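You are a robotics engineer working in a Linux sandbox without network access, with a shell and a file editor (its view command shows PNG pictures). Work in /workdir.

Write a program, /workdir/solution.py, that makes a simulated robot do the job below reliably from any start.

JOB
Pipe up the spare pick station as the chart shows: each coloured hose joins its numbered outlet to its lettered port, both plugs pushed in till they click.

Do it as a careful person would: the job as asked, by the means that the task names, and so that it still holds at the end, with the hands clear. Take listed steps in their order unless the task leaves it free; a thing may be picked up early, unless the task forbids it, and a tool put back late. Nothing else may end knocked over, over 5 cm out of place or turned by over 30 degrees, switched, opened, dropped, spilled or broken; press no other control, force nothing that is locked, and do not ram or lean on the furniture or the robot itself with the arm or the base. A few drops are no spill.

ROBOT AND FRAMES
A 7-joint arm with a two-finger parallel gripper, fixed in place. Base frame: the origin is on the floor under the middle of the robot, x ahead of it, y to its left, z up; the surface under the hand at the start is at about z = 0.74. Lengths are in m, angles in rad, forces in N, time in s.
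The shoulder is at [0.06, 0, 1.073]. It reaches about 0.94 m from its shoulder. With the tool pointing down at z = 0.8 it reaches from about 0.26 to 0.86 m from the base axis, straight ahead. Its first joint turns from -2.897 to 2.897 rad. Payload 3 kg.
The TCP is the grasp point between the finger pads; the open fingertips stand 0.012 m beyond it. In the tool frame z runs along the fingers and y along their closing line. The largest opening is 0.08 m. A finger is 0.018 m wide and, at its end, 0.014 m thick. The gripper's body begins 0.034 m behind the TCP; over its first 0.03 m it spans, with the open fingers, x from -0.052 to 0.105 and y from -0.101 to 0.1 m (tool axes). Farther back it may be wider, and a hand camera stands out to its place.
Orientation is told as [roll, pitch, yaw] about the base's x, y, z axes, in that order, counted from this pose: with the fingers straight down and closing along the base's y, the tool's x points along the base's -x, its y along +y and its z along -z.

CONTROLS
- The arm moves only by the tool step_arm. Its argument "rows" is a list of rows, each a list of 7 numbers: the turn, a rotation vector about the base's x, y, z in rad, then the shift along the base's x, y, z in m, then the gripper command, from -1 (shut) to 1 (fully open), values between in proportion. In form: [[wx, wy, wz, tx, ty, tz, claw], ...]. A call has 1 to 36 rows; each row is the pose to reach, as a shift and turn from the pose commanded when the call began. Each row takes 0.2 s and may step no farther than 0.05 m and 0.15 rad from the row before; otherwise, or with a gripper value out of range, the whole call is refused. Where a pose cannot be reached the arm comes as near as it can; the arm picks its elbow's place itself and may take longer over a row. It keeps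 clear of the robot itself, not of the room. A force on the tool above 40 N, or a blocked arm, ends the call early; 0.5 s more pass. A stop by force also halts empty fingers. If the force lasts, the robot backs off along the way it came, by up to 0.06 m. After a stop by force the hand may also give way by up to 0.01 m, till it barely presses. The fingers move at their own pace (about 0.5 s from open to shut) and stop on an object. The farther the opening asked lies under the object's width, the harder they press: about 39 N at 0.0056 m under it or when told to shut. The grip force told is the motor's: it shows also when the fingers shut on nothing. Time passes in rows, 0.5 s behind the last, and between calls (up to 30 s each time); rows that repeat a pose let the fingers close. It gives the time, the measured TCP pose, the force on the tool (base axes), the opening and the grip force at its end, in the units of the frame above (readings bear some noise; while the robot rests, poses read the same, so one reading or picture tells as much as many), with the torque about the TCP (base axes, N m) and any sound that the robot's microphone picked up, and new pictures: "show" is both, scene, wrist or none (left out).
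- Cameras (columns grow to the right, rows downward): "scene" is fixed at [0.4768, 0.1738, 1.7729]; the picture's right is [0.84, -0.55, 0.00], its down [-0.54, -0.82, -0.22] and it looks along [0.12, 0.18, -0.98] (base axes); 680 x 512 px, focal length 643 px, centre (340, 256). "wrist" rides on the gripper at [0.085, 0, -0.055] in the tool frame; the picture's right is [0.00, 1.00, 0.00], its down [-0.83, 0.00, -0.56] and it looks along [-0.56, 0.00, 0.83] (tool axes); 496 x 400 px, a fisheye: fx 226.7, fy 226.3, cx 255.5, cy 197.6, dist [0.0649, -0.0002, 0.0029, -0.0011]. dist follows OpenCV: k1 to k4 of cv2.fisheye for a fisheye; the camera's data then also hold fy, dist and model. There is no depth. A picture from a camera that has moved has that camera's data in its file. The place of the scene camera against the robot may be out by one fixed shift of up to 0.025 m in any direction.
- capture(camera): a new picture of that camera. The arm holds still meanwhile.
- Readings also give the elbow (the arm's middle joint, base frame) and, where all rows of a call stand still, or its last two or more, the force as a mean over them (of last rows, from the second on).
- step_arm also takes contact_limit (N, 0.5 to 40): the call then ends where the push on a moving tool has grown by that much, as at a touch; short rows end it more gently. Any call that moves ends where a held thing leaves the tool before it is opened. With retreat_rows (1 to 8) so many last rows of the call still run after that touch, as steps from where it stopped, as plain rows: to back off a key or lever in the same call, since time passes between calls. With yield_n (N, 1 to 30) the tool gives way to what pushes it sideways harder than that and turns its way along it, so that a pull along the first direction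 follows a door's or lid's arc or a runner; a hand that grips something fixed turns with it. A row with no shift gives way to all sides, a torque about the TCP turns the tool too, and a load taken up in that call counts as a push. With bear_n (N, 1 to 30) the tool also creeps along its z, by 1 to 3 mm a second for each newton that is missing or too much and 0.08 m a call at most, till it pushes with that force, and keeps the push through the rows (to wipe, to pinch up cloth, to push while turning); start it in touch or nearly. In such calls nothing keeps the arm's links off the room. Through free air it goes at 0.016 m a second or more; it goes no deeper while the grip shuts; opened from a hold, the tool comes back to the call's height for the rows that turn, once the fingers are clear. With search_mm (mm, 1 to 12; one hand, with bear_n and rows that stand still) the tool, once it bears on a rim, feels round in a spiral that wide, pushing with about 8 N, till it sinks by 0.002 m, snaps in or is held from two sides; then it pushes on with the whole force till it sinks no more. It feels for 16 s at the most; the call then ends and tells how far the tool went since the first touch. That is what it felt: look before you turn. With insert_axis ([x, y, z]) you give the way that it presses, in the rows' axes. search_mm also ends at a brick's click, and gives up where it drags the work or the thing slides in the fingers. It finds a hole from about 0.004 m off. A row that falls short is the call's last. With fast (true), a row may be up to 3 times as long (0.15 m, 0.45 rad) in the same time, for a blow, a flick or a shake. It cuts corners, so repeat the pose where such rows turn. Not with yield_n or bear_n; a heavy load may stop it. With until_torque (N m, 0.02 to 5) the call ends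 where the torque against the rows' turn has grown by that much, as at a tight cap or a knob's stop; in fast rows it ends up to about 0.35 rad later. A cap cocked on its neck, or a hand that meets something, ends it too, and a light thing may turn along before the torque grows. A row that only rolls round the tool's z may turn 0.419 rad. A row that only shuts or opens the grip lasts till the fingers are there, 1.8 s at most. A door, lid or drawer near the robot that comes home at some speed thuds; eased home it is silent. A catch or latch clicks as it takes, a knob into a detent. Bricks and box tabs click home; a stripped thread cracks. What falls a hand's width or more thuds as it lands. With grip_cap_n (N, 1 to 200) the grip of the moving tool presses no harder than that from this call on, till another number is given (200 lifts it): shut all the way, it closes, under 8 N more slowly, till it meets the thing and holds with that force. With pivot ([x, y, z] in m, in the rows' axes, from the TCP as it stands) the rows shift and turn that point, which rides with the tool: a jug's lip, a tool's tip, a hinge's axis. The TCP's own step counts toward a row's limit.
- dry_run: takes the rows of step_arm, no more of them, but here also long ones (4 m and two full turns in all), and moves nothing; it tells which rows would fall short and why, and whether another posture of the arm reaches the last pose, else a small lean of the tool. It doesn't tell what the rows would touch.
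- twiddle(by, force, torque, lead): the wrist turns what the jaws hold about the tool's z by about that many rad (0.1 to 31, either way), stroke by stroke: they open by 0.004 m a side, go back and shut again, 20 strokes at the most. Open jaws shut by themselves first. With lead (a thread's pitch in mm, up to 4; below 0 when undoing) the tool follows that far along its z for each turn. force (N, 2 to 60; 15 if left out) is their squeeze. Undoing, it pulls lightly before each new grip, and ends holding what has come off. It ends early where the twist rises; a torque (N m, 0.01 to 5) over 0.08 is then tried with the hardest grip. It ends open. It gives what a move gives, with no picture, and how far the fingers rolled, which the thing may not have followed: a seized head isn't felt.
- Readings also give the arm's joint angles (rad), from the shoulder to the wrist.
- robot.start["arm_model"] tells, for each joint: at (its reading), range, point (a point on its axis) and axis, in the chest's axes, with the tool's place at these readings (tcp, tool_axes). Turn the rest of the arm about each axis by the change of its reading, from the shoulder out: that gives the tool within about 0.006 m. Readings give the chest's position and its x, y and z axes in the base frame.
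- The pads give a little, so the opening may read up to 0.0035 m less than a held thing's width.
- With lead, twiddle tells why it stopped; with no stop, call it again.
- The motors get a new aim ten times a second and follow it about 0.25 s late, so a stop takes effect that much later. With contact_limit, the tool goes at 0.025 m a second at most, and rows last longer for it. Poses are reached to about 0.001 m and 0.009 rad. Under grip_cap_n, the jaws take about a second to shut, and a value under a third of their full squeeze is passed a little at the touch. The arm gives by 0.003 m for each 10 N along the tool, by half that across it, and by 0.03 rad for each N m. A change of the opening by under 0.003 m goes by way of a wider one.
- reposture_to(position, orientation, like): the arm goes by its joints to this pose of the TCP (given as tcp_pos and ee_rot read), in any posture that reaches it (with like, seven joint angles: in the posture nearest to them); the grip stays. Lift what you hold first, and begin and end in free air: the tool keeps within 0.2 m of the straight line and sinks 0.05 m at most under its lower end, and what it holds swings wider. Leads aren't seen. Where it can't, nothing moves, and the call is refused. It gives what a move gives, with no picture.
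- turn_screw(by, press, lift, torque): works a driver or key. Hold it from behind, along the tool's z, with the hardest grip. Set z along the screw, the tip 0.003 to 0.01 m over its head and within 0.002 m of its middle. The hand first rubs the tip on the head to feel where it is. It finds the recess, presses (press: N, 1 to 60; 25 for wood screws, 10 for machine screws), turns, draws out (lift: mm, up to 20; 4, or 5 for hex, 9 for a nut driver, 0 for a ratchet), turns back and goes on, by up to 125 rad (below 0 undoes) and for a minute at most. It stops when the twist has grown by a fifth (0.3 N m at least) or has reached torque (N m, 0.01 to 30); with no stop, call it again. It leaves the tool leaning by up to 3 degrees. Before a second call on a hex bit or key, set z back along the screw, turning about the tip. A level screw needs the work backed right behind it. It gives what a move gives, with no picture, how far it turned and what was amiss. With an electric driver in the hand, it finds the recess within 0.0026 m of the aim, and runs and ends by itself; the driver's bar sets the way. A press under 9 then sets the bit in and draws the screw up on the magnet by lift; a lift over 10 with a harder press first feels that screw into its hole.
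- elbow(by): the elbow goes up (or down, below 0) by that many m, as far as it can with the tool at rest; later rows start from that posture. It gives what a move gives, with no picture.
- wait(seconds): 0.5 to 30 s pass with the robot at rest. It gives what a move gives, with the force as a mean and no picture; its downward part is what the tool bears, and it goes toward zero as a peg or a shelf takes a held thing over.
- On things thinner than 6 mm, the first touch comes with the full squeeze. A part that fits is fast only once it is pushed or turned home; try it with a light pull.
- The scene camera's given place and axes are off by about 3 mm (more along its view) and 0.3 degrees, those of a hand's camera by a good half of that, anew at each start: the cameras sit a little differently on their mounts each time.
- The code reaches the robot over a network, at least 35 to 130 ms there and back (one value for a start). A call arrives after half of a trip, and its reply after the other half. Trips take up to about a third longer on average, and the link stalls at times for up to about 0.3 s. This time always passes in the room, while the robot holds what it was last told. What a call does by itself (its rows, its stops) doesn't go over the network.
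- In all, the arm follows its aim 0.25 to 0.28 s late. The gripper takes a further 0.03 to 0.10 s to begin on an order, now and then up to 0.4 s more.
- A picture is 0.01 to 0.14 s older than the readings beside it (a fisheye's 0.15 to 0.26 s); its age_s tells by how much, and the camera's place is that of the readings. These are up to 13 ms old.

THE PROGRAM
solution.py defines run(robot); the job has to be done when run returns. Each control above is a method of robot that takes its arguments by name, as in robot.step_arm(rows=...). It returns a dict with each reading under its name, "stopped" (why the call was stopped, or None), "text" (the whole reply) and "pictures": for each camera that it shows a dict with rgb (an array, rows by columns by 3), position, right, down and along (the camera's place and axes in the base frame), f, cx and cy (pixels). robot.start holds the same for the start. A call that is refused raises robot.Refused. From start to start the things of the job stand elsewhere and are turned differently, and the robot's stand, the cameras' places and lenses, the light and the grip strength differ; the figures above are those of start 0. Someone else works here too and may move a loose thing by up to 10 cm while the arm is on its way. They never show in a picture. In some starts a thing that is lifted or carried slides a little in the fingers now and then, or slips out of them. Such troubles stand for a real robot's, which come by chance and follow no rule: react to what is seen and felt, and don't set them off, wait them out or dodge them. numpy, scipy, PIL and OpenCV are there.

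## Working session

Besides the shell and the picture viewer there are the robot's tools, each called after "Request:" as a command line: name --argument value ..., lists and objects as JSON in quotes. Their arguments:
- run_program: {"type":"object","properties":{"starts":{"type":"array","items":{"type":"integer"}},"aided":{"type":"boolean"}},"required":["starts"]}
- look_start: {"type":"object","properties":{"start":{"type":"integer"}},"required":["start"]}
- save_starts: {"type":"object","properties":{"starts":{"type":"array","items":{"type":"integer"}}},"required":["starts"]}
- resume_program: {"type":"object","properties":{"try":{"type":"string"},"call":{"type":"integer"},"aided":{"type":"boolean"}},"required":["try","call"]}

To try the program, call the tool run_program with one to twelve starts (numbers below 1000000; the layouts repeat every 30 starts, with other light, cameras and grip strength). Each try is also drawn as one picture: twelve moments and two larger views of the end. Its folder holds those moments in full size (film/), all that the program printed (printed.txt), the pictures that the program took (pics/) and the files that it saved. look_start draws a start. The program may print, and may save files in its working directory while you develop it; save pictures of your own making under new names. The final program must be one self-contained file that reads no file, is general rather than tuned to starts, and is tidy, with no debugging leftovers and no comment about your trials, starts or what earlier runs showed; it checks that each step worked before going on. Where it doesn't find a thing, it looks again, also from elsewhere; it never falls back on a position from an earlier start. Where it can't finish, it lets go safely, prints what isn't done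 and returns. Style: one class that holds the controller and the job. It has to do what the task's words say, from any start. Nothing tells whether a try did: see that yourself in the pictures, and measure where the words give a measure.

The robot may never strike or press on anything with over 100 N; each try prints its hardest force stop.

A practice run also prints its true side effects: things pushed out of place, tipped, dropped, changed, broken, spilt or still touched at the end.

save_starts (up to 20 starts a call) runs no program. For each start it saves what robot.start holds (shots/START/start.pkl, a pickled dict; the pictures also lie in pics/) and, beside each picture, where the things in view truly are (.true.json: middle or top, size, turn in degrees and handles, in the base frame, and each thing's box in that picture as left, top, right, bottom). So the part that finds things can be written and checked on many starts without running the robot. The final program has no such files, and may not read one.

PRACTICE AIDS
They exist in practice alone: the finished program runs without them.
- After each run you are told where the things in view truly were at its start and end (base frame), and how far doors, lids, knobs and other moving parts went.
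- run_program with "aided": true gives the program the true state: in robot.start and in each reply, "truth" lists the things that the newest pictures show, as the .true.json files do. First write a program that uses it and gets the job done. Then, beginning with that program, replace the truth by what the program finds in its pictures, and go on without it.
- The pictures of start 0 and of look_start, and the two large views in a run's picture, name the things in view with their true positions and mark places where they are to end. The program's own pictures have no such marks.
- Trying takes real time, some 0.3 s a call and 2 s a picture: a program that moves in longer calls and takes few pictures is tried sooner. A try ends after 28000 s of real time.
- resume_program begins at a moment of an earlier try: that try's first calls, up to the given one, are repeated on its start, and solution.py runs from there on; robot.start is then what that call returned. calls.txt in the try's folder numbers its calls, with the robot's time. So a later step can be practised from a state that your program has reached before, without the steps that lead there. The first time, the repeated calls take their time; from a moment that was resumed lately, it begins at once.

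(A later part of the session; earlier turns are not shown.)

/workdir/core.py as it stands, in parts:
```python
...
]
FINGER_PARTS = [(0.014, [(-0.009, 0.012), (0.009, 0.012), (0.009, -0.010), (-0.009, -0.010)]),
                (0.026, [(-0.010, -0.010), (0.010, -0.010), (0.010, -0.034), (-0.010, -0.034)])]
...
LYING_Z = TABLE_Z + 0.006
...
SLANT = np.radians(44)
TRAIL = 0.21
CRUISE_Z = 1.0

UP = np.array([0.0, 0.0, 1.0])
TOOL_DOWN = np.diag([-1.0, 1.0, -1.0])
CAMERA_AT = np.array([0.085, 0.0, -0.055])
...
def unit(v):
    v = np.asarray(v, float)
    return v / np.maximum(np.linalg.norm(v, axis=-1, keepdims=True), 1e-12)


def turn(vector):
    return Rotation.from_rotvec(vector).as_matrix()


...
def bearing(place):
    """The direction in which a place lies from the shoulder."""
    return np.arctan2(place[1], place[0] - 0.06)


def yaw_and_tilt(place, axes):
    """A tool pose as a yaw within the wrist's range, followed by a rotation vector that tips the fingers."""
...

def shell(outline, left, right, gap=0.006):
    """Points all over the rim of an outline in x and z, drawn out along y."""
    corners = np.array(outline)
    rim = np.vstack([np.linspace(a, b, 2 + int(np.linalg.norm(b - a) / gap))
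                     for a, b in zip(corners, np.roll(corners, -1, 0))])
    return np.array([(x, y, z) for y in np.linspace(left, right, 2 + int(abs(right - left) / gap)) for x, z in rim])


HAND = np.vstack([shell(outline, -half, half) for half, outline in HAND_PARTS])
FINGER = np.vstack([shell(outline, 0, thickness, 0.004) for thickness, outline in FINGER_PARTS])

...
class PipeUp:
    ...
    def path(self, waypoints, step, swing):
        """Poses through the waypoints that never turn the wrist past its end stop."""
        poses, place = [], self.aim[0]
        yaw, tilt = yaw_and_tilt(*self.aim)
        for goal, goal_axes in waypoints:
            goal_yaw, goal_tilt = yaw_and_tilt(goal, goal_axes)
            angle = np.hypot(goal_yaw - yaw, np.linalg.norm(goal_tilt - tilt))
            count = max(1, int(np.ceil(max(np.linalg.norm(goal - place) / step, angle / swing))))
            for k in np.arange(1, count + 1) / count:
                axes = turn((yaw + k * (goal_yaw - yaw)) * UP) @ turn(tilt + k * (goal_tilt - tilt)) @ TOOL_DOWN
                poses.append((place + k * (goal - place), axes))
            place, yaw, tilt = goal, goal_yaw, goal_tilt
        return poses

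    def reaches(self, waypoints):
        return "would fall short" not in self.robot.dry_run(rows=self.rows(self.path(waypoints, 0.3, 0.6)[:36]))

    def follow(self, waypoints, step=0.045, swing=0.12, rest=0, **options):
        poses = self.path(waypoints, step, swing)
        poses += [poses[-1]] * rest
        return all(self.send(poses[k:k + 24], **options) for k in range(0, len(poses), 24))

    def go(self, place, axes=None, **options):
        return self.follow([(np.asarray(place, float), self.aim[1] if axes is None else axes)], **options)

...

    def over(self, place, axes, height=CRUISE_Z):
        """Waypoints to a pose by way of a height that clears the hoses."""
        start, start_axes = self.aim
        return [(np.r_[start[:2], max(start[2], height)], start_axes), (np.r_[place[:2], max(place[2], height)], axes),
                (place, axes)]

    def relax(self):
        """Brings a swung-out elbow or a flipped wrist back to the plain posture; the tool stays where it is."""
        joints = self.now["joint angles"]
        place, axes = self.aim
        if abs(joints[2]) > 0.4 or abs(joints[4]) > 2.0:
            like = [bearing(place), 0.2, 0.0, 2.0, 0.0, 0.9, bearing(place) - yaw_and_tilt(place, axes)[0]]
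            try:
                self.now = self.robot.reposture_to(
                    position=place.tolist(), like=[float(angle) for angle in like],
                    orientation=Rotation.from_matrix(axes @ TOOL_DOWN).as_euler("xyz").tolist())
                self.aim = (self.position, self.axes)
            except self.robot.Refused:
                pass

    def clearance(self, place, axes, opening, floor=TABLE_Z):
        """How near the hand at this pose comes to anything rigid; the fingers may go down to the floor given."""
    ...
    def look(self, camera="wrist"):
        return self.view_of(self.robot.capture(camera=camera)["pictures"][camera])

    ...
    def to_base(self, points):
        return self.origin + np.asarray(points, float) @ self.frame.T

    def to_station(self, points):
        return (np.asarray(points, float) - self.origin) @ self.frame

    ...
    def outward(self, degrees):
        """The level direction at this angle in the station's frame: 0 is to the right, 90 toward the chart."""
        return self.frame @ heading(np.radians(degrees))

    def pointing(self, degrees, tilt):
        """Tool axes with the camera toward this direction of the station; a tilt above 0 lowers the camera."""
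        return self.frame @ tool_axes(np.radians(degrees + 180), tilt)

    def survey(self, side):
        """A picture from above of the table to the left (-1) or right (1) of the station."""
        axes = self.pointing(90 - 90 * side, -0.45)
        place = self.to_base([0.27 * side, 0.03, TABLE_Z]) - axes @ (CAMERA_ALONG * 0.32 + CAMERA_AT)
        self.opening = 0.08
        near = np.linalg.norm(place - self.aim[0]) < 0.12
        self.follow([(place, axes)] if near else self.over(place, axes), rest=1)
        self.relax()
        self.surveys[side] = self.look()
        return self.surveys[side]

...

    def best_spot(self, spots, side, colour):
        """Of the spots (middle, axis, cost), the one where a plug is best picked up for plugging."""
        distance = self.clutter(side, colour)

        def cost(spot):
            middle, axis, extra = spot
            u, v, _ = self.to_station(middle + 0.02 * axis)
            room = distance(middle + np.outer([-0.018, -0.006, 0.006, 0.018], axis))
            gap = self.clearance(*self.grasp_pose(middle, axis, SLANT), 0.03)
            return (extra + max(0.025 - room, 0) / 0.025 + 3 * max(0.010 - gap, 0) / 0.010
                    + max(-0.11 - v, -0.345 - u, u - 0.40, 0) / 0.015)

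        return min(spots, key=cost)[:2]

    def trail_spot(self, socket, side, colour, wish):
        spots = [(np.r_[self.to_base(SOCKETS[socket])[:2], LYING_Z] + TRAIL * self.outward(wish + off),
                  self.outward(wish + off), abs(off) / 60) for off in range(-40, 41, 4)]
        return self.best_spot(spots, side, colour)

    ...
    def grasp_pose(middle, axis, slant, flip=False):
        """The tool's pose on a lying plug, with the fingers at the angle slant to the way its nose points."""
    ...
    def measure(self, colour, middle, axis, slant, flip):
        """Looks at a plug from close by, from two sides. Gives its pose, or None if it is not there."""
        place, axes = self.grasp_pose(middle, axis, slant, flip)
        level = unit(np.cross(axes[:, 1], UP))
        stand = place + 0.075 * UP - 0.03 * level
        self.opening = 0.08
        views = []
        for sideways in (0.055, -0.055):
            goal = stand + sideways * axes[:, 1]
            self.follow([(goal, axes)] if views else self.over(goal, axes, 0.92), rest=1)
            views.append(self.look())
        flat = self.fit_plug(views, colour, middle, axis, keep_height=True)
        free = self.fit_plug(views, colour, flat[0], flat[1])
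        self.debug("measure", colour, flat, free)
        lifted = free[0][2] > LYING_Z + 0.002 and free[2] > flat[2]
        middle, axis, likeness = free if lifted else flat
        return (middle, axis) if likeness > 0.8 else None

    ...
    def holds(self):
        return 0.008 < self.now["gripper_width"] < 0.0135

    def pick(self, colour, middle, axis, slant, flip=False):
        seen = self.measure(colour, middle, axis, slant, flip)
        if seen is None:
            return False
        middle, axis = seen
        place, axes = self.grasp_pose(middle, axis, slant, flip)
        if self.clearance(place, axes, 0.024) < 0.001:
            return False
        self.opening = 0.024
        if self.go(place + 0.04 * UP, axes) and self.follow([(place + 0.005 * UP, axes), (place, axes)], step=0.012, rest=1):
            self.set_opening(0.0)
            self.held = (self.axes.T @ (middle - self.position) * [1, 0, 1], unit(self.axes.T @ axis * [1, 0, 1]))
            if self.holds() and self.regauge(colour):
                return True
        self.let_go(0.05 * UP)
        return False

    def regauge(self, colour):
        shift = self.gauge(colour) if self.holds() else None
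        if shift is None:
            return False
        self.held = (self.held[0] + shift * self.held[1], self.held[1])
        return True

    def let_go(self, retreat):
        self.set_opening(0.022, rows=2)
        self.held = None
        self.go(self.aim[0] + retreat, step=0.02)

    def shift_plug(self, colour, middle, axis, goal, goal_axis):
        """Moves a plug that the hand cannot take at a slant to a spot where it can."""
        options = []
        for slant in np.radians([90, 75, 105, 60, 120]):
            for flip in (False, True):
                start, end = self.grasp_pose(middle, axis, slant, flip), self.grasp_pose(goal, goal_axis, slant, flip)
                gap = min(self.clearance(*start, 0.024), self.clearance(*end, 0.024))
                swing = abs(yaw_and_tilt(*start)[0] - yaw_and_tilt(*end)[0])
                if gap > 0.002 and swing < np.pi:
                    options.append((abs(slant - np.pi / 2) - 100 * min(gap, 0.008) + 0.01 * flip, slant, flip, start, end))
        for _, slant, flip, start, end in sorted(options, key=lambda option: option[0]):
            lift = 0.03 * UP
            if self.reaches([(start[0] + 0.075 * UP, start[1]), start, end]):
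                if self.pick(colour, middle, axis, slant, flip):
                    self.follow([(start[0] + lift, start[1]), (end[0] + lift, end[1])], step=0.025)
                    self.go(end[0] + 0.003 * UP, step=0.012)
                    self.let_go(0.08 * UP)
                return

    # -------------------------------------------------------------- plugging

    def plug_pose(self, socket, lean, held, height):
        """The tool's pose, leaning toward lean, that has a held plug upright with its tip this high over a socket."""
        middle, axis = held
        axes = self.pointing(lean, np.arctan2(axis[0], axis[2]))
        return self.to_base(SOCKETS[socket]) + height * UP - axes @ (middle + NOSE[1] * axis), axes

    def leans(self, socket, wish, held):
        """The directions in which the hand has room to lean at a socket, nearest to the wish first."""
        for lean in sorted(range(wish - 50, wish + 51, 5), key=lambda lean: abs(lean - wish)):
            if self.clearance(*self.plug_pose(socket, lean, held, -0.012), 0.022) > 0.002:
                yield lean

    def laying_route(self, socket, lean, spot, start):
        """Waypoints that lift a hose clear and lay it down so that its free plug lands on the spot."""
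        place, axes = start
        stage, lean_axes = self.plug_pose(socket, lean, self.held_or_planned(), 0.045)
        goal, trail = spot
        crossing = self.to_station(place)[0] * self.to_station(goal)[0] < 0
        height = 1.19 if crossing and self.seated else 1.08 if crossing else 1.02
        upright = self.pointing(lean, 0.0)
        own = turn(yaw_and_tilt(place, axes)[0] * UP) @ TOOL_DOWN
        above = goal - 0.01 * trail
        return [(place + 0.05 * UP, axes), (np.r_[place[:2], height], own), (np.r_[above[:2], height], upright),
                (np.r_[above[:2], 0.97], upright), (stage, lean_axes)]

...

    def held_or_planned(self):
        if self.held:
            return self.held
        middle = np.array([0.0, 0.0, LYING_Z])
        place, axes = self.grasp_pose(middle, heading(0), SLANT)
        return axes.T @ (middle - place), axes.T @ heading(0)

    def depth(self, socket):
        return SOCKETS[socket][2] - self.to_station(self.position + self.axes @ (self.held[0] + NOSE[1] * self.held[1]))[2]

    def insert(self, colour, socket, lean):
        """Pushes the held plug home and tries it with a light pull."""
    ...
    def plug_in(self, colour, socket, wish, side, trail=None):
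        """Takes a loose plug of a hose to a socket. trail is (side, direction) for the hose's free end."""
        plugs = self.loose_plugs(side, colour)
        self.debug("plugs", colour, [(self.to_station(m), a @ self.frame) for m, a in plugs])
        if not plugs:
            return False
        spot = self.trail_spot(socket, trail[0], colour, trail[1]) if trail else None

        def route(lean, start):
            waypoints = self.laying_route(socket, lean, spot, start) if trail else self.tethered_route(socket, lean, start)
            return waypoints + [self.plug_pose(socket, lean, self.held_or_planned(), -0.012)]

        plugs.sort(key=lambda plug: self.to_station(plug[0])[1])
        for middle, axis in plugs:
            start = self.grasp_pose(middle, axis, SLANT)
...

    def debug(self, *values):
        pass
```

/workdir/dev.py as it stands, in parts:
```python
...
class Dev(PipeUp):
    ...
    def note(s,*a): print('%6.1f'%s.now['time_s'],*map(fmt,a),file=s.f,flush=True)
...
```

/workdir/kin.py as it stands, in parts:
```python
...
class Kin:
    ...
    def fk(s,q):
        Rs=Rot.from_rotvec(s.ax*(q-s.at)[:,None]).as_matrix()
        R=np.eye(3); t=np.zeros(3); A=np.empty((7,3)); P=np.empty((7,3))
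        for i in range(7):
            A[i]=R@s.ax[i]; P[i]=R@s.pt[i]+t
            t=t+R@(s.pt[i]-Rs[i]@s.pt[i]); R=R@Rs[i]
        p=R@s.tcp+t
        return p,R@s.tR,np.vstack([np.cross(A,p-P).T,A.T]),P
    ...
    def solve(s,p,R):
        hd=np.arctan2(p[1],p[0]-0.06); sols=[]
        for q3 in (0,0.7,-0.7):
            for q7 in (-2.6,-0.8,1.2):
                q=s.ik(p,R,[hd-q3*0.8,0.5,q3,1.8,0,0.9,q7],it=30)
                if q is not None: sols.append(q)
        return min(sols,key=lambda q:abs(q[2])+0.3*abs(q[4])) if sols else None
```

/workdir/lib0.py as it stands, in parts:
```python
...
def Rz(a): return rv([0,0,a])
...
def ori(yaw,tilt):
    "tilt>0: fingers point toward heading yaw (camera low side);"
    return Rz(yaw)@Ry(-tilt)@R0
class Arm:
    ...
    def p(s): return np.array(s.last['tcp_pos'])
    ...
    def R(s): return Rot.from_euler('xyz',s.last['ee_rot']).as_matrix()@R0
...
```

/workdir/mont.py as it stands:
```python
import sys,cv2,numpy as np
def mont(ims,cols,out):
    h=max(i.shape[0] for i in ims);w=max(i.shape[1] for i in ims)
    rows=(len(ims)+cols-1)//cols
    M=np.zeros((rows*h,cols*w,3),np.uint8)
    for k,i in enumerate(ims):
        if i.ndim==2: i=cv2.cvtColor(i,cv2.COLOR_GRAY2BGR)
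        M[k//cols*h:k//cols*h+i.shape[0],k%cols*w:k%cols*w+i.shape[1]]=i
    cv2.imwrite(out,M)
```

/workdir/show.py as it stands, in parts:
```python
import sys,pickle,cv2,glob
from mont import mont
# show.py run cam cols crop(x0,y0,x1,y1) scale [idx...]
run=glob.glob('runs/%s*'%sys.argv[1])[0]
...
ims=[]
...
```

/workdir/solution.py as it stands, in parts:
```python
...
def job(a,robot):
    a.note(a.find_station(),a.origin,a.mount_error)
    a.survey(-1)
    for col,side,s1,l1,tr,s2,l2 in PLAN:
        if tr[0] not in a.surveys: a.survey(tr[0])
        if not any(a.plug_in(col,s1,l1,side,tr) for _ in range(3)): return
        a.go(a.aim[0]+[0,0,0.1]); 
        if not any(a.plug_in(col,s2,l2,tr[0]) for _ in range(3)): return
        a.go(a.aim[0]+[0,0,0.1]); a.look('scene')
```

View /workdir/v/b.png

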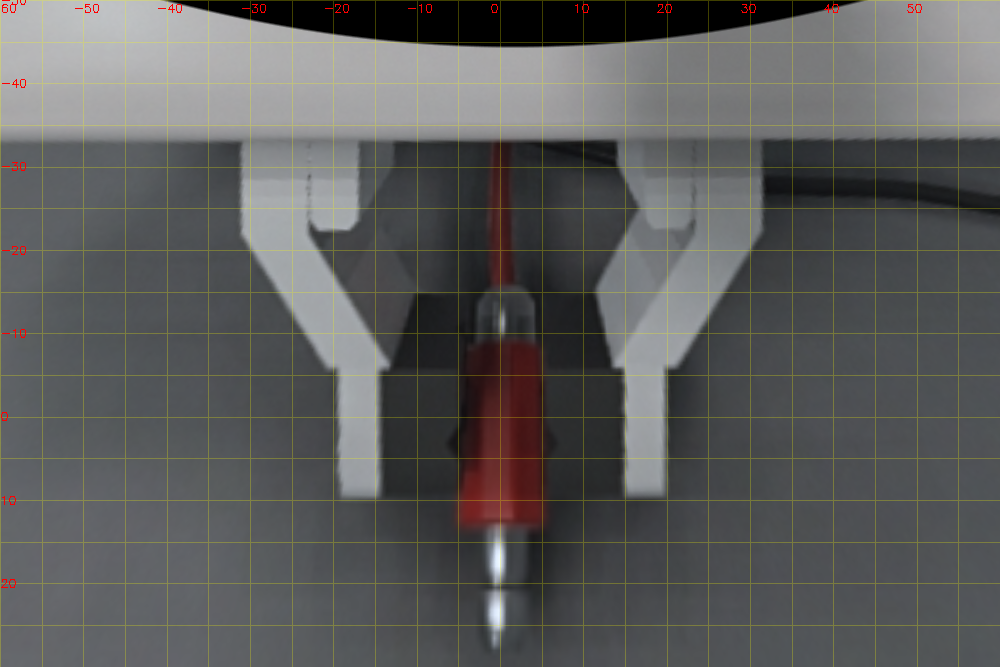

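```bash
cd /workdir; python3 - <<'E'
s=open('core.py').read()
a=s.index('FINGER_PARTS = '); b=s.index('\n\n',a)
s=s[:a]+'FINGER_OUTLINE = [(-0.009, 0.012), (0.009, 0.012), (0.009, -0.034), (-0.009, -0.034)]'+s[b:]
a=s.index('FINGER = np.vstack'); b=s.index('\n\n',a)
s=s[:a]+'''FINGER = shell(FINGER_OUTLINE, 0, 0.014, 0.003)
FINGER[:, 1] *= np.interp(FINGER[:, 2], [-0.022, -0.006], [1.86, 1.0])'''+s[b:]
s=s.replace('''def shell(''','''def upright(place, axes, height):
    """The pose over a place with the fingers straight down, drawn in as far as the arm's length asks."""
    reach = 0.088 + np.sqrt(0.69 ** 2 - (height - 0.866) ** 2)
    spot = (place - SHOULDER) * [1, 1, 0]
    spot = SHOULDER + spot * min(1.0, reach / np.linalg.norm(spot))
    return np.r_[spot[:2], height], turn(yaw_and_tilt(place, axes)[0] * UP) @ TOOL_DOWN


def shell(''')
s=s.replace('return np.arctan2(place[1], place[0] - 0.06)','return np.arctan2(place[1], place[0] - SHOULDER[0])')
s=s.replace('TOOL_DOWN = ','SHOULDER = np.array([0.06, 0.0, 1.073])\nTOOL_DOWN = ')
a=s.index('    def over('); b=s.index('    def relax(')
s=s[:a]+'''    def over(self, place, axes):
        """Waypoints to a pose; a long way or a wide turn is made upright, at a height that clears the hoses."""
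        start, start_axes = self.aim
        swing = abs(yaw_and_tilt(start, start_axes)[0] - yaw_and_tilt(place, axes)[0])
        if np.linalg.norm((place - start)[:2]) < 0.1 and swing < 0.7:
            return [(place, axes)]
        height = max(start[2], place[2], CRUISE_Z)
        return [(np.r_[start[:2], max(start[2], 0.93)], start_axes), upright(start, start_axes, height),
                upright(place, axes, height), (np.r_[place[:2], max(place[2], 0.93)], axes), (place, axes)]

'''+s[b:]
s=s.replace('''            count = max(1, int(np.ceil(max(np.linalg.norm(goal - place) / step, angle / swing))))
            for k in np.arange(1, count + 1) / count:''','''            count = int(np.ceil(max(np.linalg.norm(goal - place) / step, angle / swing) - 1e-6))
            for k in np.linspace(0, 1, count + 1)[1:]:''').replace('''            place, yaw, tilt = goal, goal_yaw, goal_tilt
        return poses''','''            place, yaw, tilt = goal, goal_yaw, goal_tilt
        return poses or [self.aim]''')
s=s.replace('''        near = np.linalg.norm(place - self.aim[0]) < 0.12
        self.follow([(place, axes)] if near else self.over(place, axes), rest=1)''','''        self.follow(self.over(place, axes), rest=1)''')
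s=s.replace("self.over(goal, axes, 0.92)","self.over(goal, axes)")
s=s.replace('''    def best_spot(self, spots, side, colour):
        """Of the spots (middle, axis, cost), the one where a plug is best picked up for plugging."""''','''    def rank_spots(self, spots, side, colour):
        """Sorts spots (middle, axis, cost) by how well a plug that lies there can be picked up for plugging."""''')
s=s.replace("return min(spots, key=cost)[:2]","return [spot[:2] for spot in sorted(spots, key=cost)]")
s=s.replace("def trail_spot(","def trail_spots(").replace("return self.best_spot(spots, side, colour)","return self.rank_spots(spots, side, colour)")
s=s.replace("if self.holds() and self.regauge(colour):","if self.holds() and (slant != SLANT or self.regauge(colour)):")
a=s.index('    def shift_plug('); b=s.index('    # -------------------------------------------------------------- plugging')
s=s[:a]+'''    def shift_plug(self, colour, middle, axis, goals):
        """Moves a plug that the hand cannot take at a slant to the first of the goals that it can get to."""
        grasps = [(slant, flip, self.grasp_pose(middle, axis, slant, flip))
                  for slant in np.radians([90, 75, 105, 60, 120]) for flip in (False, True)]
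        grasps.sort(key=lambda grasp: abs(grasp[0] - np.pi / 2) - 100 * min(self.clearance(*grasp[2], 0.024), 0.008))
        for slant, flip, start in grasps:
            if self.clearance(*start, 0.024) < 0.002:
                continue
            ends = (self.grasp_pose(*goal, slant, flip) for goal in goals[:30])
            end = next((end for end in ends if self.clearance(*end, 0.024) > 0.004
                        and abs(yaw_and_tilt(*start)[0] - yaw_and_tilt(*end)[0]) < np.pi), None)
            if end is None:
                continue
            route = [(start[0] + 0.05 * UP, start[1]), (end[0] + 0.05 * UP, end[1]), (end[0] + 0.012 * UP, end[1])]
            if self.reaches(self.over(start[0] + 0.075 * UP, start[1]) + [start] + route):
                self.debug("shift", self.to_station(end[0]), np.degrees(slant), flip)
                if self.pick(colour, middle, axis, slant, flip):
                    self.follow(route, step=0.025)
                    self.go(end[0] + 0.002 * UP, step=0.01)
                    self.let_go(0.08 * UP)
                return True
        return False

'''+s[b:]
a=s.index('    def laying_route('); b=s.index('    def held_or_planned(')
s=s[:a]+'''    def laying_route(self, socket, lean, spot):
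        """Waypoints that lift a hose clear and lay it down so that its free plug lands on the spot."""
        place, axes = self.aim
        goal, trail = spot
        crossing = self.to_station(place)[0] * self.to_station(goal)[0] < 0
        height = 1.19 if crossing and self.seated else 1.08 if crossing else 1.02
        above = (goal + 0.03 * trail + HANG * self.outward(lean), self.pointing(lean, 0.0))
        return [(place + 0.05 * UP, axes), upright(place, axes, height), upright(*above, height), upright(*above, 0.93),
                self.plug_pose(socket, lean, self.held, 0.045)]

    def tethered_route(self, socket, lean):
        """Waypoints that take a hose's second plug over the other hoses to a socket."""
        place, axes = self.aim
        stage, lean_axes = self.plug_pose(socket, lean, self.held, 0.045)
        inward = unit((self.origin - place) * [1, 1, 0])
        return [(place + 0.03 * UP, axes), upright(place + 0.09 * inward, axes, 0.94),
                upright(stage + 0.02 * self.outward(lean), lean_axes, 0.955), (stage, lean_axes)]

'''+s[b:]
a=s.index('    def held_or_planned('); b=s.index('    def depth(')
s=s[:a]+s[b:]
s=s.replace("TRAIL = 0.21\n","TRAIL = 0.21\nHANG = 0.06\n")
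a=s.index('        spot = self.trail_spot(socket'); b=s.index('    def debug(')
s=s[:a]+'''        spot = self.trail_spots(socket, trail[0], colour, trail[1])[0] if trail else None

        def route(lean):
            return self.laying_route(socket, lean, spot) if trail else self.tethered_route(socket, lean)

        plugs.sort(key=lambda plug: self.to_station(plug[0])[1])
        for middle, axis in plugs:
            start = self.grasp_pose(middle, axis, SLANT)
            self.debug("gap", self.clearance(*start, 0.024), spot and (self.to_station(spot[0]), spot[1] @ self.frame))
            if self.clearance(*start, 0.024) > 0.003 and self.reaches(self.over(start[0] + 0.075 * UP, start[1]) + [start]):
                if not self.pick(colour, middle, axis, SLANT):
                    return False
                lean = next((lean for lean in self.leans(socket, wish, self.held)
                             if self.reaches(route(lean) + [self.plug_pose(socket, lean, self.held, -0.012)])), None)
                self.debug("lean", lean)
                if lean is None:
                    self.let_go(0.05 * UP)
                    raise RuntimeError("no lean")
                self.carry(colour, route(lean))
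                if not self.insert(colour, socket, lean):
                    raise RuntimeError("no insert")
                return True
        for middle, axis in plugs:
            if trail:
                spots = [(self.to_base([side * u, v, LYING_Z]), turn(np.radians(angle) * UP) @ axis)
                         for u in np.arange(0.23, 0.34, 0.015) for v in self.to_station(middle)[1] + np.array([0, 0.03])
                         for angle in (-40, -20, 0, 20, 40)]
                goals = self.rank_spots([(m, a, np.linalg.norm(m - middle) / 0.2 + (1 - a @ axis)) for m, a in spots], side, colour)
            else:
                first = next(name for name, tint in self.seated.items() if tint == colour)
                goals = self.trail_spots(first, side, colour, 90 - 90 * side)
            if self.shift_plug(colour, middle, axis, goals):
                break
        return False

    def carry(self, colour, route):
        self.follow(route, step=0.03, rest=1)

'''+s[b:]
open('core.py','w').write(s)
E
cat >> dev.py <<'E'
    def carry(s,colour,route):
        if not getattr(s,'split',False): return super().carry(colour,route)
        for k,w in enumerate(route):
            s.follow([w],step=0.03,rest=2)
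            if k>=2:
                s.look('scene','carry%d'%k)
                P=[s.to_station(t['centre']) for t in s.T if t['name']==colour+' hose plug']
                s.note('  carry',k,s.to_station(s.position),P,'F',s.now.get('mean force'))
E
sed -i 's/    a.survey(-1)/    a.split=True; a.survey(-1)/' solution.py
```

```text
(no output)
```

Request:
run_program --starts '[21]' --aided true

```text
start 21: the program ran to its end; ended at 140 s after 92 calls; force stops 0; side effects: red hose a is still touched; picture: runs/010_start21/film.png
truly, at the start (base frame, m): blue air hose middle [0.396, 0.422, 0.743]; blue hose plug middle [0.498, 0.52, 0.746], turned -43.0 degrees; blue hose plug middle [0.302, 0.316, 0.746], turned -43.0 degrees; red air hose middle [0.794, 0.11, 0.743]; red hose plug middle [0.916, 0.182, 0.746], turned -62.0 degrees; red hose plug middle [0.667, 0.048, 0.746], turned -62.0 degrees; green air hose middle [0.453, 0.492, 0.744]; green hose plug middle [0.548, 0.597, 0.746], turned -41.0 degrees; green hose plug middle [0.373, 0.377, 0.746], turned -33.0 degrees; yellow air hose middle [0.688, 0.128, 0.743]; yellow hose plug middle [0.763, 0.248, 0.746], turned -34.0 degrees; yellow hose plug middle [0.606, 0.013, 0.746], turned -34.0 degrees; black air hose middle [0.412, 0.516, 0.743]; black hose plug middle [0.512, 0.617, 0.746], turned -43.0 degrees; black hose plug middle [0.319, 0.409, 0.746], turned -43.0 degrees
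truly, at the end (base frame, m): blue air hose middle [0.396, 0.422, 0.743]; blue hose plug middle [0.498, 0.52, 0.746], turned -43.0 degrees; blue hose plug middle [0.302, 0.316, 0.746], turned -43.0 degrees; red air hose middle [0.461, 0.293, 0.866]; red hose plug middle [0.518, 0.321, 0.848], turned 22.0 degrees; red hose plug middle [0.384, 0.314, 0.806], turned -2.0 degrees; green air hose middle [0.453, 0.492, 0.744]; green hose plug middle [0.548, 0.597, 0.746], turned -41.0 degrees; green hose plug middle [0.373, 0.377, 0.746], turned -33.0 degrees; yellow air hose middle [0.688, 0.128, 0.743]; yellow hose plug middle [0.763, 0.248, 0.746], turned -34.0 degrees; yellow hose plug middle [0.606, 0.013, 0.746], turned -34.0 degrees; black air hose middle [0.42, 0.517, 0.743]; black hose plug middle [0.516, 0.621, 0.746], turned -40.0 degrees; black hose plug middle [0.323, 0.413, 0.746], turned -49.0 degrees; piping chart middle [0.776, 0.476, 0.873], turned -53.0 degrees
```

```bash
cd /workdir; grep -v "it sank and\|HEARD snap" runs/010*/dev.txt | cut -c1-200 
```

```text
  15.9 86 [0.511  0.2571 0.0002] [ 0.0023 -0.      0.002   0.0005 -0.0044  0.0005]
  33.1 plugs red (([0.3378 0.2317 0.746 ] [0.2837 0.9589 0.    ]) ([ 0.258  -0.0357  0.746 ] [-0.2781 -0.9606  0.    ]))
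  33.1 gap 0.0104 ([-0.3247  0.0287  0.7458] [-0.9272  0.3746  0.    ])
  42.8 measure red | err [ 1.3 -0.6  0.2] yaw 0.7 z 0.7462 pitch 0.0 lk 0.97 | err [ 1.2 -0.6  0.4] yaw 1.0 z 0.7466 pitch -5.9 lk 0.97
  46.9 gauge red -0.0006 0.8531 true shift [-1.8 -0.4  0.2] w 0.0105
  46.9 lean 290
  56.3   carry 2 [-0.3327 -0.0172  1.0794] ([-0.3635  0.0616  0.8578] [-0.3337 -0.0148  1.0678]) F (-0.4900 0.3900 -0.5300)
  58.3   carry 3 [-0.3316 -0.0161  0.9296] ([-0.3408  0.0517  0.7528] [-0.3323 -0.0148  0.9178]) F (0.1600 0.4000 -0.6000)
  62.0   carry 4 [-0.1268 -0.0591  0.869 ] ([-0.2455  0.1063  0.7528] [-0.13   -0.0498  0.8618]) F (0.1700 -0.2200 -0.7900)
  62.0 gauge red -0.0009 0.4883 true shift [-0.5 -0.3  0.6] w 0.0104
  67.5 insert A snap 0.0109
  81.6 plugs red (([-0.2399  0.1135  0.746 ] [-0.9861  0.1659  0.    ]))
  81.6 gap 0.0005 None
  81.6 shift [-0.3218  0.0354  0.7528] 90.0000 False
  87.0 measure red | err [-0.3  0.3 -3.8] yaw 10.7 z 0.7462 pitch 0.0 lk 0.69 | err [2.5 0.7 0.7] yaw 10.3 z 0.7515 pitch -18.6 lk 0.95
 101.6 plugs red (([-0.3198  0.0359  0.746 ] [-0.9971  0.0766  0.    ]))
 101.6 gap 0.0104 None
 105.0 measure red | err [ 1.4 -0.3 -1.8] yaw 2.6 z 0.7462 pitch 0.0 lk 0.95 | err [ 0.6 -0.3 -1.3] yaw 2.3 z 0.7474 pitch -17.1 lk 0.98
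 109.6 gauge red -0.0059 0.6777 true shift [-7.   0.1  0.2] w 0.0108
 109.6    dry 15 row 9, 10, 11, 12, 13, 14, 15 (row 9: joint 7 at its end (1 is at the shoulder); short by 0.006 m and 1.588 ra
 109.6    dry 14 row 9, 10, 11, 12, 13, 14 (row 9: joint 7 at its end (1 is at the shoulder); short by 0.005 m and 1.292 rad; a
 109.6    dry 14 row 9, 10, 11, 12, 13, 14 (row 9: joint 7 at its end (1 is at the shoulder); short by 0.006 m and 1.326 rad; a
 109.6 lean 175
 115.6   carry 2 [-0.0699  0.0527  0.9557] ([-0.0644  0.0528  0.9478] [-0.13   -0.0498  0.8058]) F (0.0800 -0.2100 -0.2200)
 118.1   carry 3 [-0.0493  0.0508  0.8669] ([-0.0396  0.0507  0.8648] [-0.13   -0.0498  0.8058]) F (0.3500 -0.4500 0.1000)
 118.1 gauge red -0.0006 0.3602 true shift [-0.3  0.7  0.2] w 0.0108
 124.8 insert 2 None 0.0090
 126.2 gauge red 0.0001 0.3248 true shift [ 0.   0.5 -0.2] w 0.0104
 130.7 insert 2 None 0.0090
 132.0 gauge red -0.0001 0.3307 true shift [-0.6 -0.2 -0. ] w 0.0104
 138.5 insert 2 None 0.0092
 139.9 Traceback (most recent call last):
  File "solution.py", line 5, in run
    try: job(a,robot)
         ~~~^^^^^^^^^
  File "solution.py", line 16, in job
    if not any(a.plug_in(col,s2,l2,tr[0]) for _ in range(3)): return
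           ~~~^^^^^^^^^^^^^^^^^^^^^^^^^^^^^^^^^^^^^^^^^^^^^^
  File "solution.py", line 16, in <genexpr>
    if not any(a.plug_in(col,s2,l2,tr[0]) for _ in range(3)): return
               ~~~~~~~~~^^^^^^^^^^^^^^^^^
  File "/workdir/core.py", line 714, in plug_in
    raise RuntimeError("no insert")
RuntimeError: no insert
```

```bash
cd /workdir; python3 show.py 010 wrist 5 156,110,356,330 1.5 14 16 17 18 19 20; python3 show.py 010 scene 3 100,100,560,420 1.1; tail -22 runs/010*/calls_dev.txt | cut -c1-170
```

```text
22
5
  94.8 1 [-0.3227  0.0349  0.7544] F [-0.5, -0.5, 0.6] w 0.0104 q [ 1.62  0.7  -0.45  2.08  0.62  0.5   1.9 ] {}
  96.0 2 [-0.3226  0.0348  0.7544] F [0.14, -0.06, -0.11] w 0.0226 q [ 1.62  0.7  -0.45  2.08  0.62  0.5   1.9 ] {}
  97.3 4 [-0.3217  0.035   0.834 ] F [0.2, 0.4, 0.2] w 0.0226 q [ 1.71  0.52 -0.58  2.13  0.48  0.61  2.  ] {}
  99.3 7 [-0.2632  0.0295  0.9702] F [-0.1, 0.4, -0.9] w 0.0801 q [ 1.4   0.13 -0.49  2.23  0.69  0.86  1.23] {}
 103.6 5 [-0.3409  0.094   0.831 ] F [0.0, 0.0, 0.2] w 0.0801 q [0.51 0.67 0.52 1.98 0.93 0.59 0.98] {}
 105.0 4 [-0.3476 -0.018   0.8313] F [-0.1, -0.7, 0.4] w 0.0801 q [0.38 0.48 0.69 2.32 1.22 0.5  0.73] {}
 106.7 2 [-0.3128  0.0353  0.7952] F [0.0, -0.2, -0.3] w 0.0238 q [0.41 0.65 0.56 2.14 1.03 0.55 0.78] {}
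 108.2 5 [-0.3127  0.036   0.7555] F [0.8, 0.1, 0.1] w 0.0238 q [0.43 0.76 0.55 2.1  1.03 0.5  0.72] {}
 109.6 3 [-0.3127  0.036   0.7555] F [0.21, -0.19, 0.27] w 0.0108 q [0.43 0.76 0.55 2.1  1.03 0.5  0.72] {}
 111.1 3 [-0.313   0.036   0.7855] F [0.01, -0.39, 0.27] w 0.0108 q [0.42 0.67 0.56 2.13 1.03 0.54 0.76] {}
 113.4 9 [-0.2226  0.0263  0.94  ] F [0.11, 0.02, 0.38] w 0.0108 q [ 0.83  0.14  0.12  2.26 -0.02  0.74  1.8 ] {}
 115.6 8 [-0.0699  0.0527  0.9557] F [0.08, -0.21, -0.22] w 0.0108 q [ 0.66  0.17  0.01  2.17 -0.01  0.8   1.54] {}
 118.1 9 [-0.0493  0.0508  0.8669] F [0.35, -0.45, 0.1] w 0.0108 q [ 1.64  0.64 -0.87  2.13 -0.44  0.74  2.08] {}
 119.6 4 [-0.0492  0.0505  0.8232] F [-0.9, 1.0, -0.4] w 0.0108 q [ 1.7   0.83 -0.92  2.12 -0.21  0.64  1.97] {}
 124.8 3 [-0.0501  0.0507  0.8112] F [-0.51, -0.28, 10.29] w 0.0107 q [ 1.71  0.88 -0.91  2.1  -0.21  0.66  2.  ] {'bear_n': 24, 'search_mm': 5, 'insert_axis': [0, 0, -1]
 126.2 4 [-0.0489  0.0511  0.8506] F [0.3, 0.5, -0.5] w 0.0104 q [ 1.8   0.84 -1.02  2.14 -0.1   0.67  1.86] {}
 127.4 3 [-0.0498  0.0513  0.8227] F [0.0, 0.4, 0.3] w 0.0104 q [ 1.82  0.96 -1.02  2.12  0.06  0.64  1.78] {}
 130.7 3 [-0.0496  0.0508  0.8115] F [-1.16, -1.15, 7.68] w 0.0104 q [ 1.81  1.   -1.    2.1   0.07  0.64  1.81] {'bear_n': 24, 'search_mm': 5, 'insert_axis': [0, 0, -1]}
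 132.0 4 [-0.0497  0.0511  0.8501] F [-0.2, 0.4, 0.0] w 0.0104 q [ 1.86  0.92 -1.07  2.14  0.04  0.66  1.77] {}
 133.2 3 [-0.0497  0.051   0.8215] F [0.2, -0.7, -0.5] w 0.0104 q [ 1.82  0.96 -1.02  2.13  0.06  0.63  1.79] {}
 138.5 3 [-0.0503  0.0508  0.811 ] F [-0.14, -0.55, 9.78] w 0.0105 q [ 1.82  1.01 -1.01  2.1   0.06  0.65  1.81] {'bear_n': 24, 'search_mm': 5, 'insert_axis': [0, 0, -1]}
 139.9 4 [-0.0496  0.0508  0.8496] F [0.3, -0.3, -0.1] w 0.0104 q [ 1.86  0.92 -1.07  2.14  0.04  0.67  1.77] {}
```

View /workdir/v/b.png

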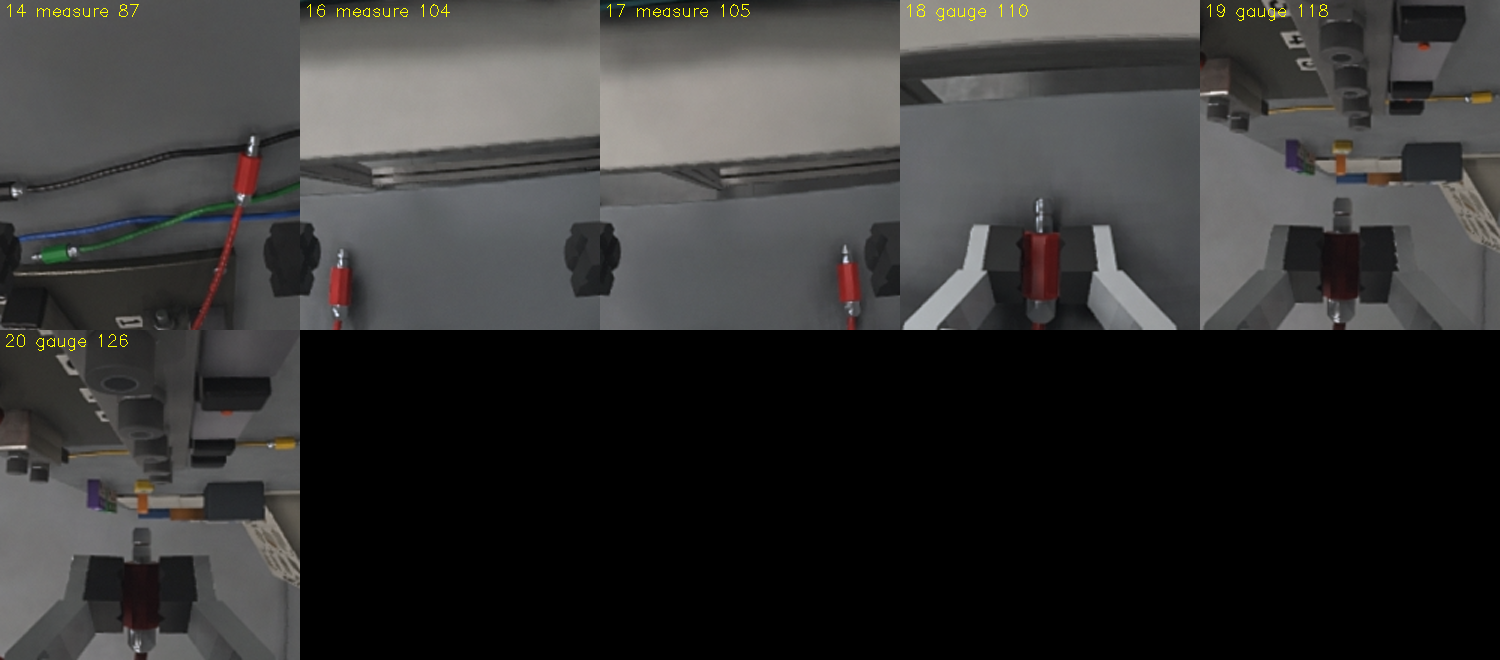

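View /workdir/v/a.png

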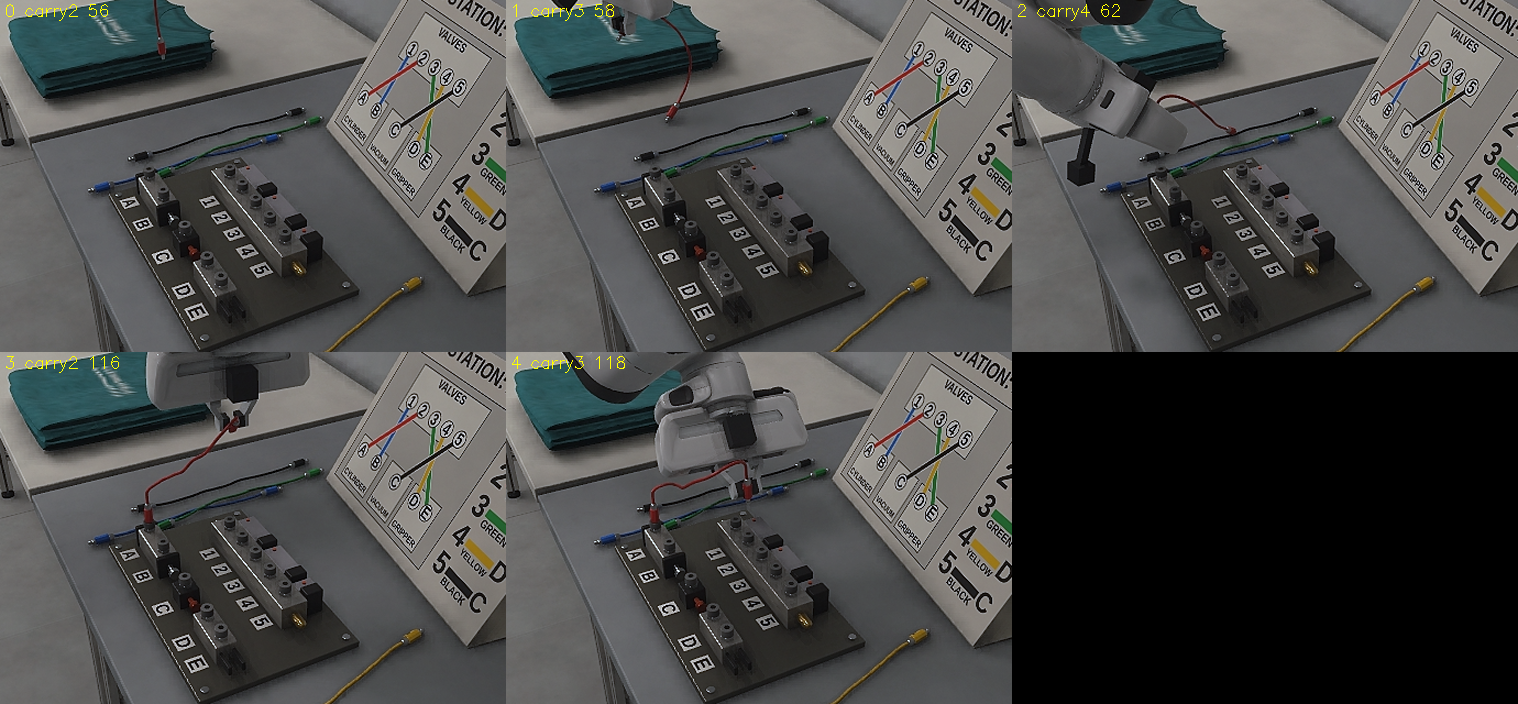

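```bash
cd /workdir; awk '$1>97 && $1<121' runs/009*/calls_dev.txt | cut -c1-140
cat > ex2.py <<'E'
from kin import *
C=pickle.load(open('coarse.pkl','rb')); P=Rz(-np.pi/4)
K=Kin(pickle.load(open('shots/0/start.pkl','rb')))
# q7,q5,q6 with elbow plain (q3=0) for insertion pose vs lean
def ik3(p,R,q):
    q=np.array(q,float)
    for k in range(200):
        pp,RR,J,_=K.fk(q); e=np.r_[p-pp,0.3*Rot.from_matrix(R@RR.T).as_rotvec()]; J[3:]*=0.3; J[:,2]=0
        if np.linalg.norm(e)<5e-4: return q
        dq=J.T@np.linalg.solve(J@J.T+1e-4*np.eye(6),e); q=q+dq*min(1,0.3/abs(dq).max())
    return None
for s in (0,21,12):
    o=np.array([C[s][1][1],C[s][1][2],0])
    for n,(u,v) in dict(o1=(-.08,.05),o5=(.08,.05),A=(-.13,-.05),E=(.11,-.05)).items():
        line='%2d %2s '%(s,n)
        for az in (list(range(0,181,15)) if v>0 else range(225,346,15)):
            a=np.radians(az-45); R=ori(a+np.pi,np.radians(44)); p=o+P@[u,v,0.82]
            hd=np.arctan2(p[1],p[0]-.06)
            q=ik3(p,R,[hd,.5,0,1.8,0,.9,(hd-a-np.pi+np.pi)%(2*np.pi)-np.pi])
            if q is not None and q[5]<0: q=q+[0,0,0,0,np.pi,-2*q[5],np.pi]
            line+='%d:'%az+('--- ' if q is None else '%.1f/%.1f/%.1f '%((q[4]+np.pi)%(2*np.pi)-np.pi,q[5],(q[6]+3.9)%(2*np.pi)-3.9))
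        print(line)
E
python3 ex2.py
```

```text
  97.2 5 [-0.3145  0.0358  0.7598] F [0.1, -0.2, 1.3] w 0.0237 q [0.65 0.66 0.41 2.14 0.83 0.34 1.04] {}
  98.6 3 [-0.3145  0.0358  0.7598] F [0.13, 0.0, -0.08] w 0.0105 q [0.65 0.66 0.41 2.14 0.83 0.34 1.04] {}
 103.5 21 [-0.0469  0.0567  0.8718] F [-0.1, -0.8, 0.3] w 0.0105 q [ 1.65  1.11 -1.12  1.66  0.38  1.44  2.07] {}
 105.0 4 [-0.0457  0.0567  0.8278] F [0.1, -0.2, -0.4] w 0.0105 q [ 1.63  1.2  -1.1   1.65  0.45  1.4   2.07] {}
 109.3 3 [-0.0464  0.0579  0.8111] F [-0.29, -0.17, 9.5] w 0.0104 q [ 1.62  1.25 -1.08  1.6   0.44  1.43  2.09] {'bear_n': 24, 'search_mm': 
 110.6 2 [-0.0463  0.0578  0.8111] F [-0.01, 0.04, 0.22] w 0.0223 q [ 1.62  1.25 -1.08  1.6   0.44  1.43  2.09] {}
 111.9 4 [-0.0756  0.0913  0.8525] F [-0.3, -1.0, -0.3] w 0.0223 q [ 1.61  1.31 -1.18  1.41  0.49  1.6   2.07] {}
 113.1 3 [-0.075   0.0908  0.9519] F [0.4, 0.2, 0.4] w 0.0223 q [ 1.66  1.24 -1.33  1.41  0.46  1.73  1.98] {}
 117.1 17 [-0.2631  0.031   0.9698] F [0.1, -0.1, 0.0] w 0.0796 q [ 2.16  0.46 -1.34  2.17  1.04  1.13  1.02] {}
 0 o1 0:0.8/1.2/-2.3 15:0.7/1.3/-2.4 30:0.5/1.5/-2.5 45:0.4/1.7/-2.6 60:0.3/2.0/-2.8 75:--- 90:--- 105:--- 120:-0.3/1.8/-3.6 135:-0.5/1.6/-3.7 150:-0.6/1.4/-3.8 165:-0.8/1.2/2.4 180:-0.9/1.0/2.3 
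 0 o5 0:0.7/1.4/-2.3 15:0.5/1.6/-2.4 30:--- 45:--- 60:--- 75:--- 90:--- 105:--- 120:-0.5/1.8/-3.8 135:-0.6/1.5/-3.9 150:-0.7/1.3/2.3 165:-0.9/1.1/2.2 180:-1.1/0.9/2.2 
 0  A 225:-1.8/0.6/-3.8 240:-2.1/0.4/-3.7 255:-2.6/0.3/-3.5 270:3.1/0.7/-3.1 285:2.6/0.3/-2.8 300:2.1/0.4/-2.6 315:1.8/0.6/-2.5 330:1.4/0.7/-2.5 345:1.2/0.8/-2.5 
 0  E 225:-2.3/0.3/-3.7 240:-2.9/0.6/-3.2 255:2.7/0.2/-2.8 270:2.2/0.3/-2.5 285:1.8/0.5/-2.4 300:1.5/0.6/-2.3 315:1.2/0.8/-2.4 330:1.0/1.0/-2.4 345:0.8/1.1/-2.4 
21 o1 0:0.9/1.1/-2.5 15:0.7/1.2/-2.6 30:0.5/1.3/-2.7 45:0.4/1.5/-2.8 60:0.2/1.5/-2.9 75:0.1/1.6/-3.1 90:-0.1/1.6/-3.2 105:-0.2/1.6/-3.4 120:-0.3/1.5/-3.5 135:-0.5/1.4/-3.6 150:-0.7/1.2/-3.7 165:-0.8/1.1/-3.8 180:-1.0/0.9/-3.8 
21 o5 0:0.7/1.3/-2.5 15:0.5/1.4/-2.6 30:0.4/1.6/-2.7 45:0.2/1.7/-2.9 60:0.1/1.7/-3.0 75:-0.1/1.7/-3.2 90:-0.2/1.7/-3.4 105:-0.4/1.6/-3.5 120:-0.5/1.4/-3.7 135:-0.7/1.3/-3.8 150:-0.8/1.1/-3.8 165:-1.0/1.0/-3.9 180:-1.3/0.8/2.4 
21  A 225:-1.9/0.6/-3.6 240:-2.3/0.5/-3.5 255:-2.7/0.4/-3.3 270:3.1/1.0/-3.2 285:2.7/0.4/-2.9 300:2.2/0.5/-2.8 315:1.9/0.6/-2.7 330:1.5/0.7/-2.6 345:1.2/0.8/-2.6 
21  E 225:-2.6/0.4/-3.5 240:-3.1/0.8/-3.1 255:2.6/0.4/-2.8 270:2.2/0.5/-2.7 285:1.8/0.6/-2.6 300:1.5/0.7/-2.5 315:1.2/0.8/-2.5 330:1.0/1.0/-2.5 345:0.8/1.1/-2.6 
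12 o1 0:1.0/0.9/-2.6 15:0.8/1.0/-2.7 30:0.6/1.2/-2.7 45:0.4/1.2/-2.8 60:0.3/1.3/-2.9 75:0.1/1.4/-3.0 90:-0.0/1.4/-3.1 105:-0.2/1.4/-3.3 120:-0.3/1.3/-3.4 135:-0.5/1.2/-3.5 150:-0.6/1.1/-3.6 165:-0.8/1.0/-3.6 180:-1.0/0.9/-3.7 
12 o5 0:0.7/1.1/-2.7 15:0.5/1.2/-2.7 30:0.4/1.3/-2.8 45:0.2/1.4/-2.9 60:0.1/1.4/-3.1 75:-0.1/1.4/-3.2 90:-0.2/1.4/-3.3 105:-0.3/1.3/-3.4 120:-0.5/1.3/-3.5 135:-0.7/1.1/-3.6 150:-0.9/1.0/-3.7 165:-1.1/0.9/-3.7 180:-1.3/0.8/-3.7 
12  A 225:-1.8/0.7/-3.5 240:-2.2/0.6/-3.4 255:-2.5/0.6/-3.3 270:-3.0/1.2/-3.0 285:3.0/1.2/-3.3 300:2.5/0.6/-3.0 315:2.1/0.6/-2.9 330:1.8/0.7/-2.8 345:1.5/0.8/-2.8 
12  E 225:-2.7/0.5/-3.3 240:-3.1/1.1/-3.1 255:2.7/0.5/-3.0 270:2.3/0.5/-2.8 285:2.0/0.6/-2.8 300:1.6/0.7/-2.7 315:1.3/0.8/-2.7 330:1.0/0.9/-2.7 345:0.8/1.0/-2.7 
```

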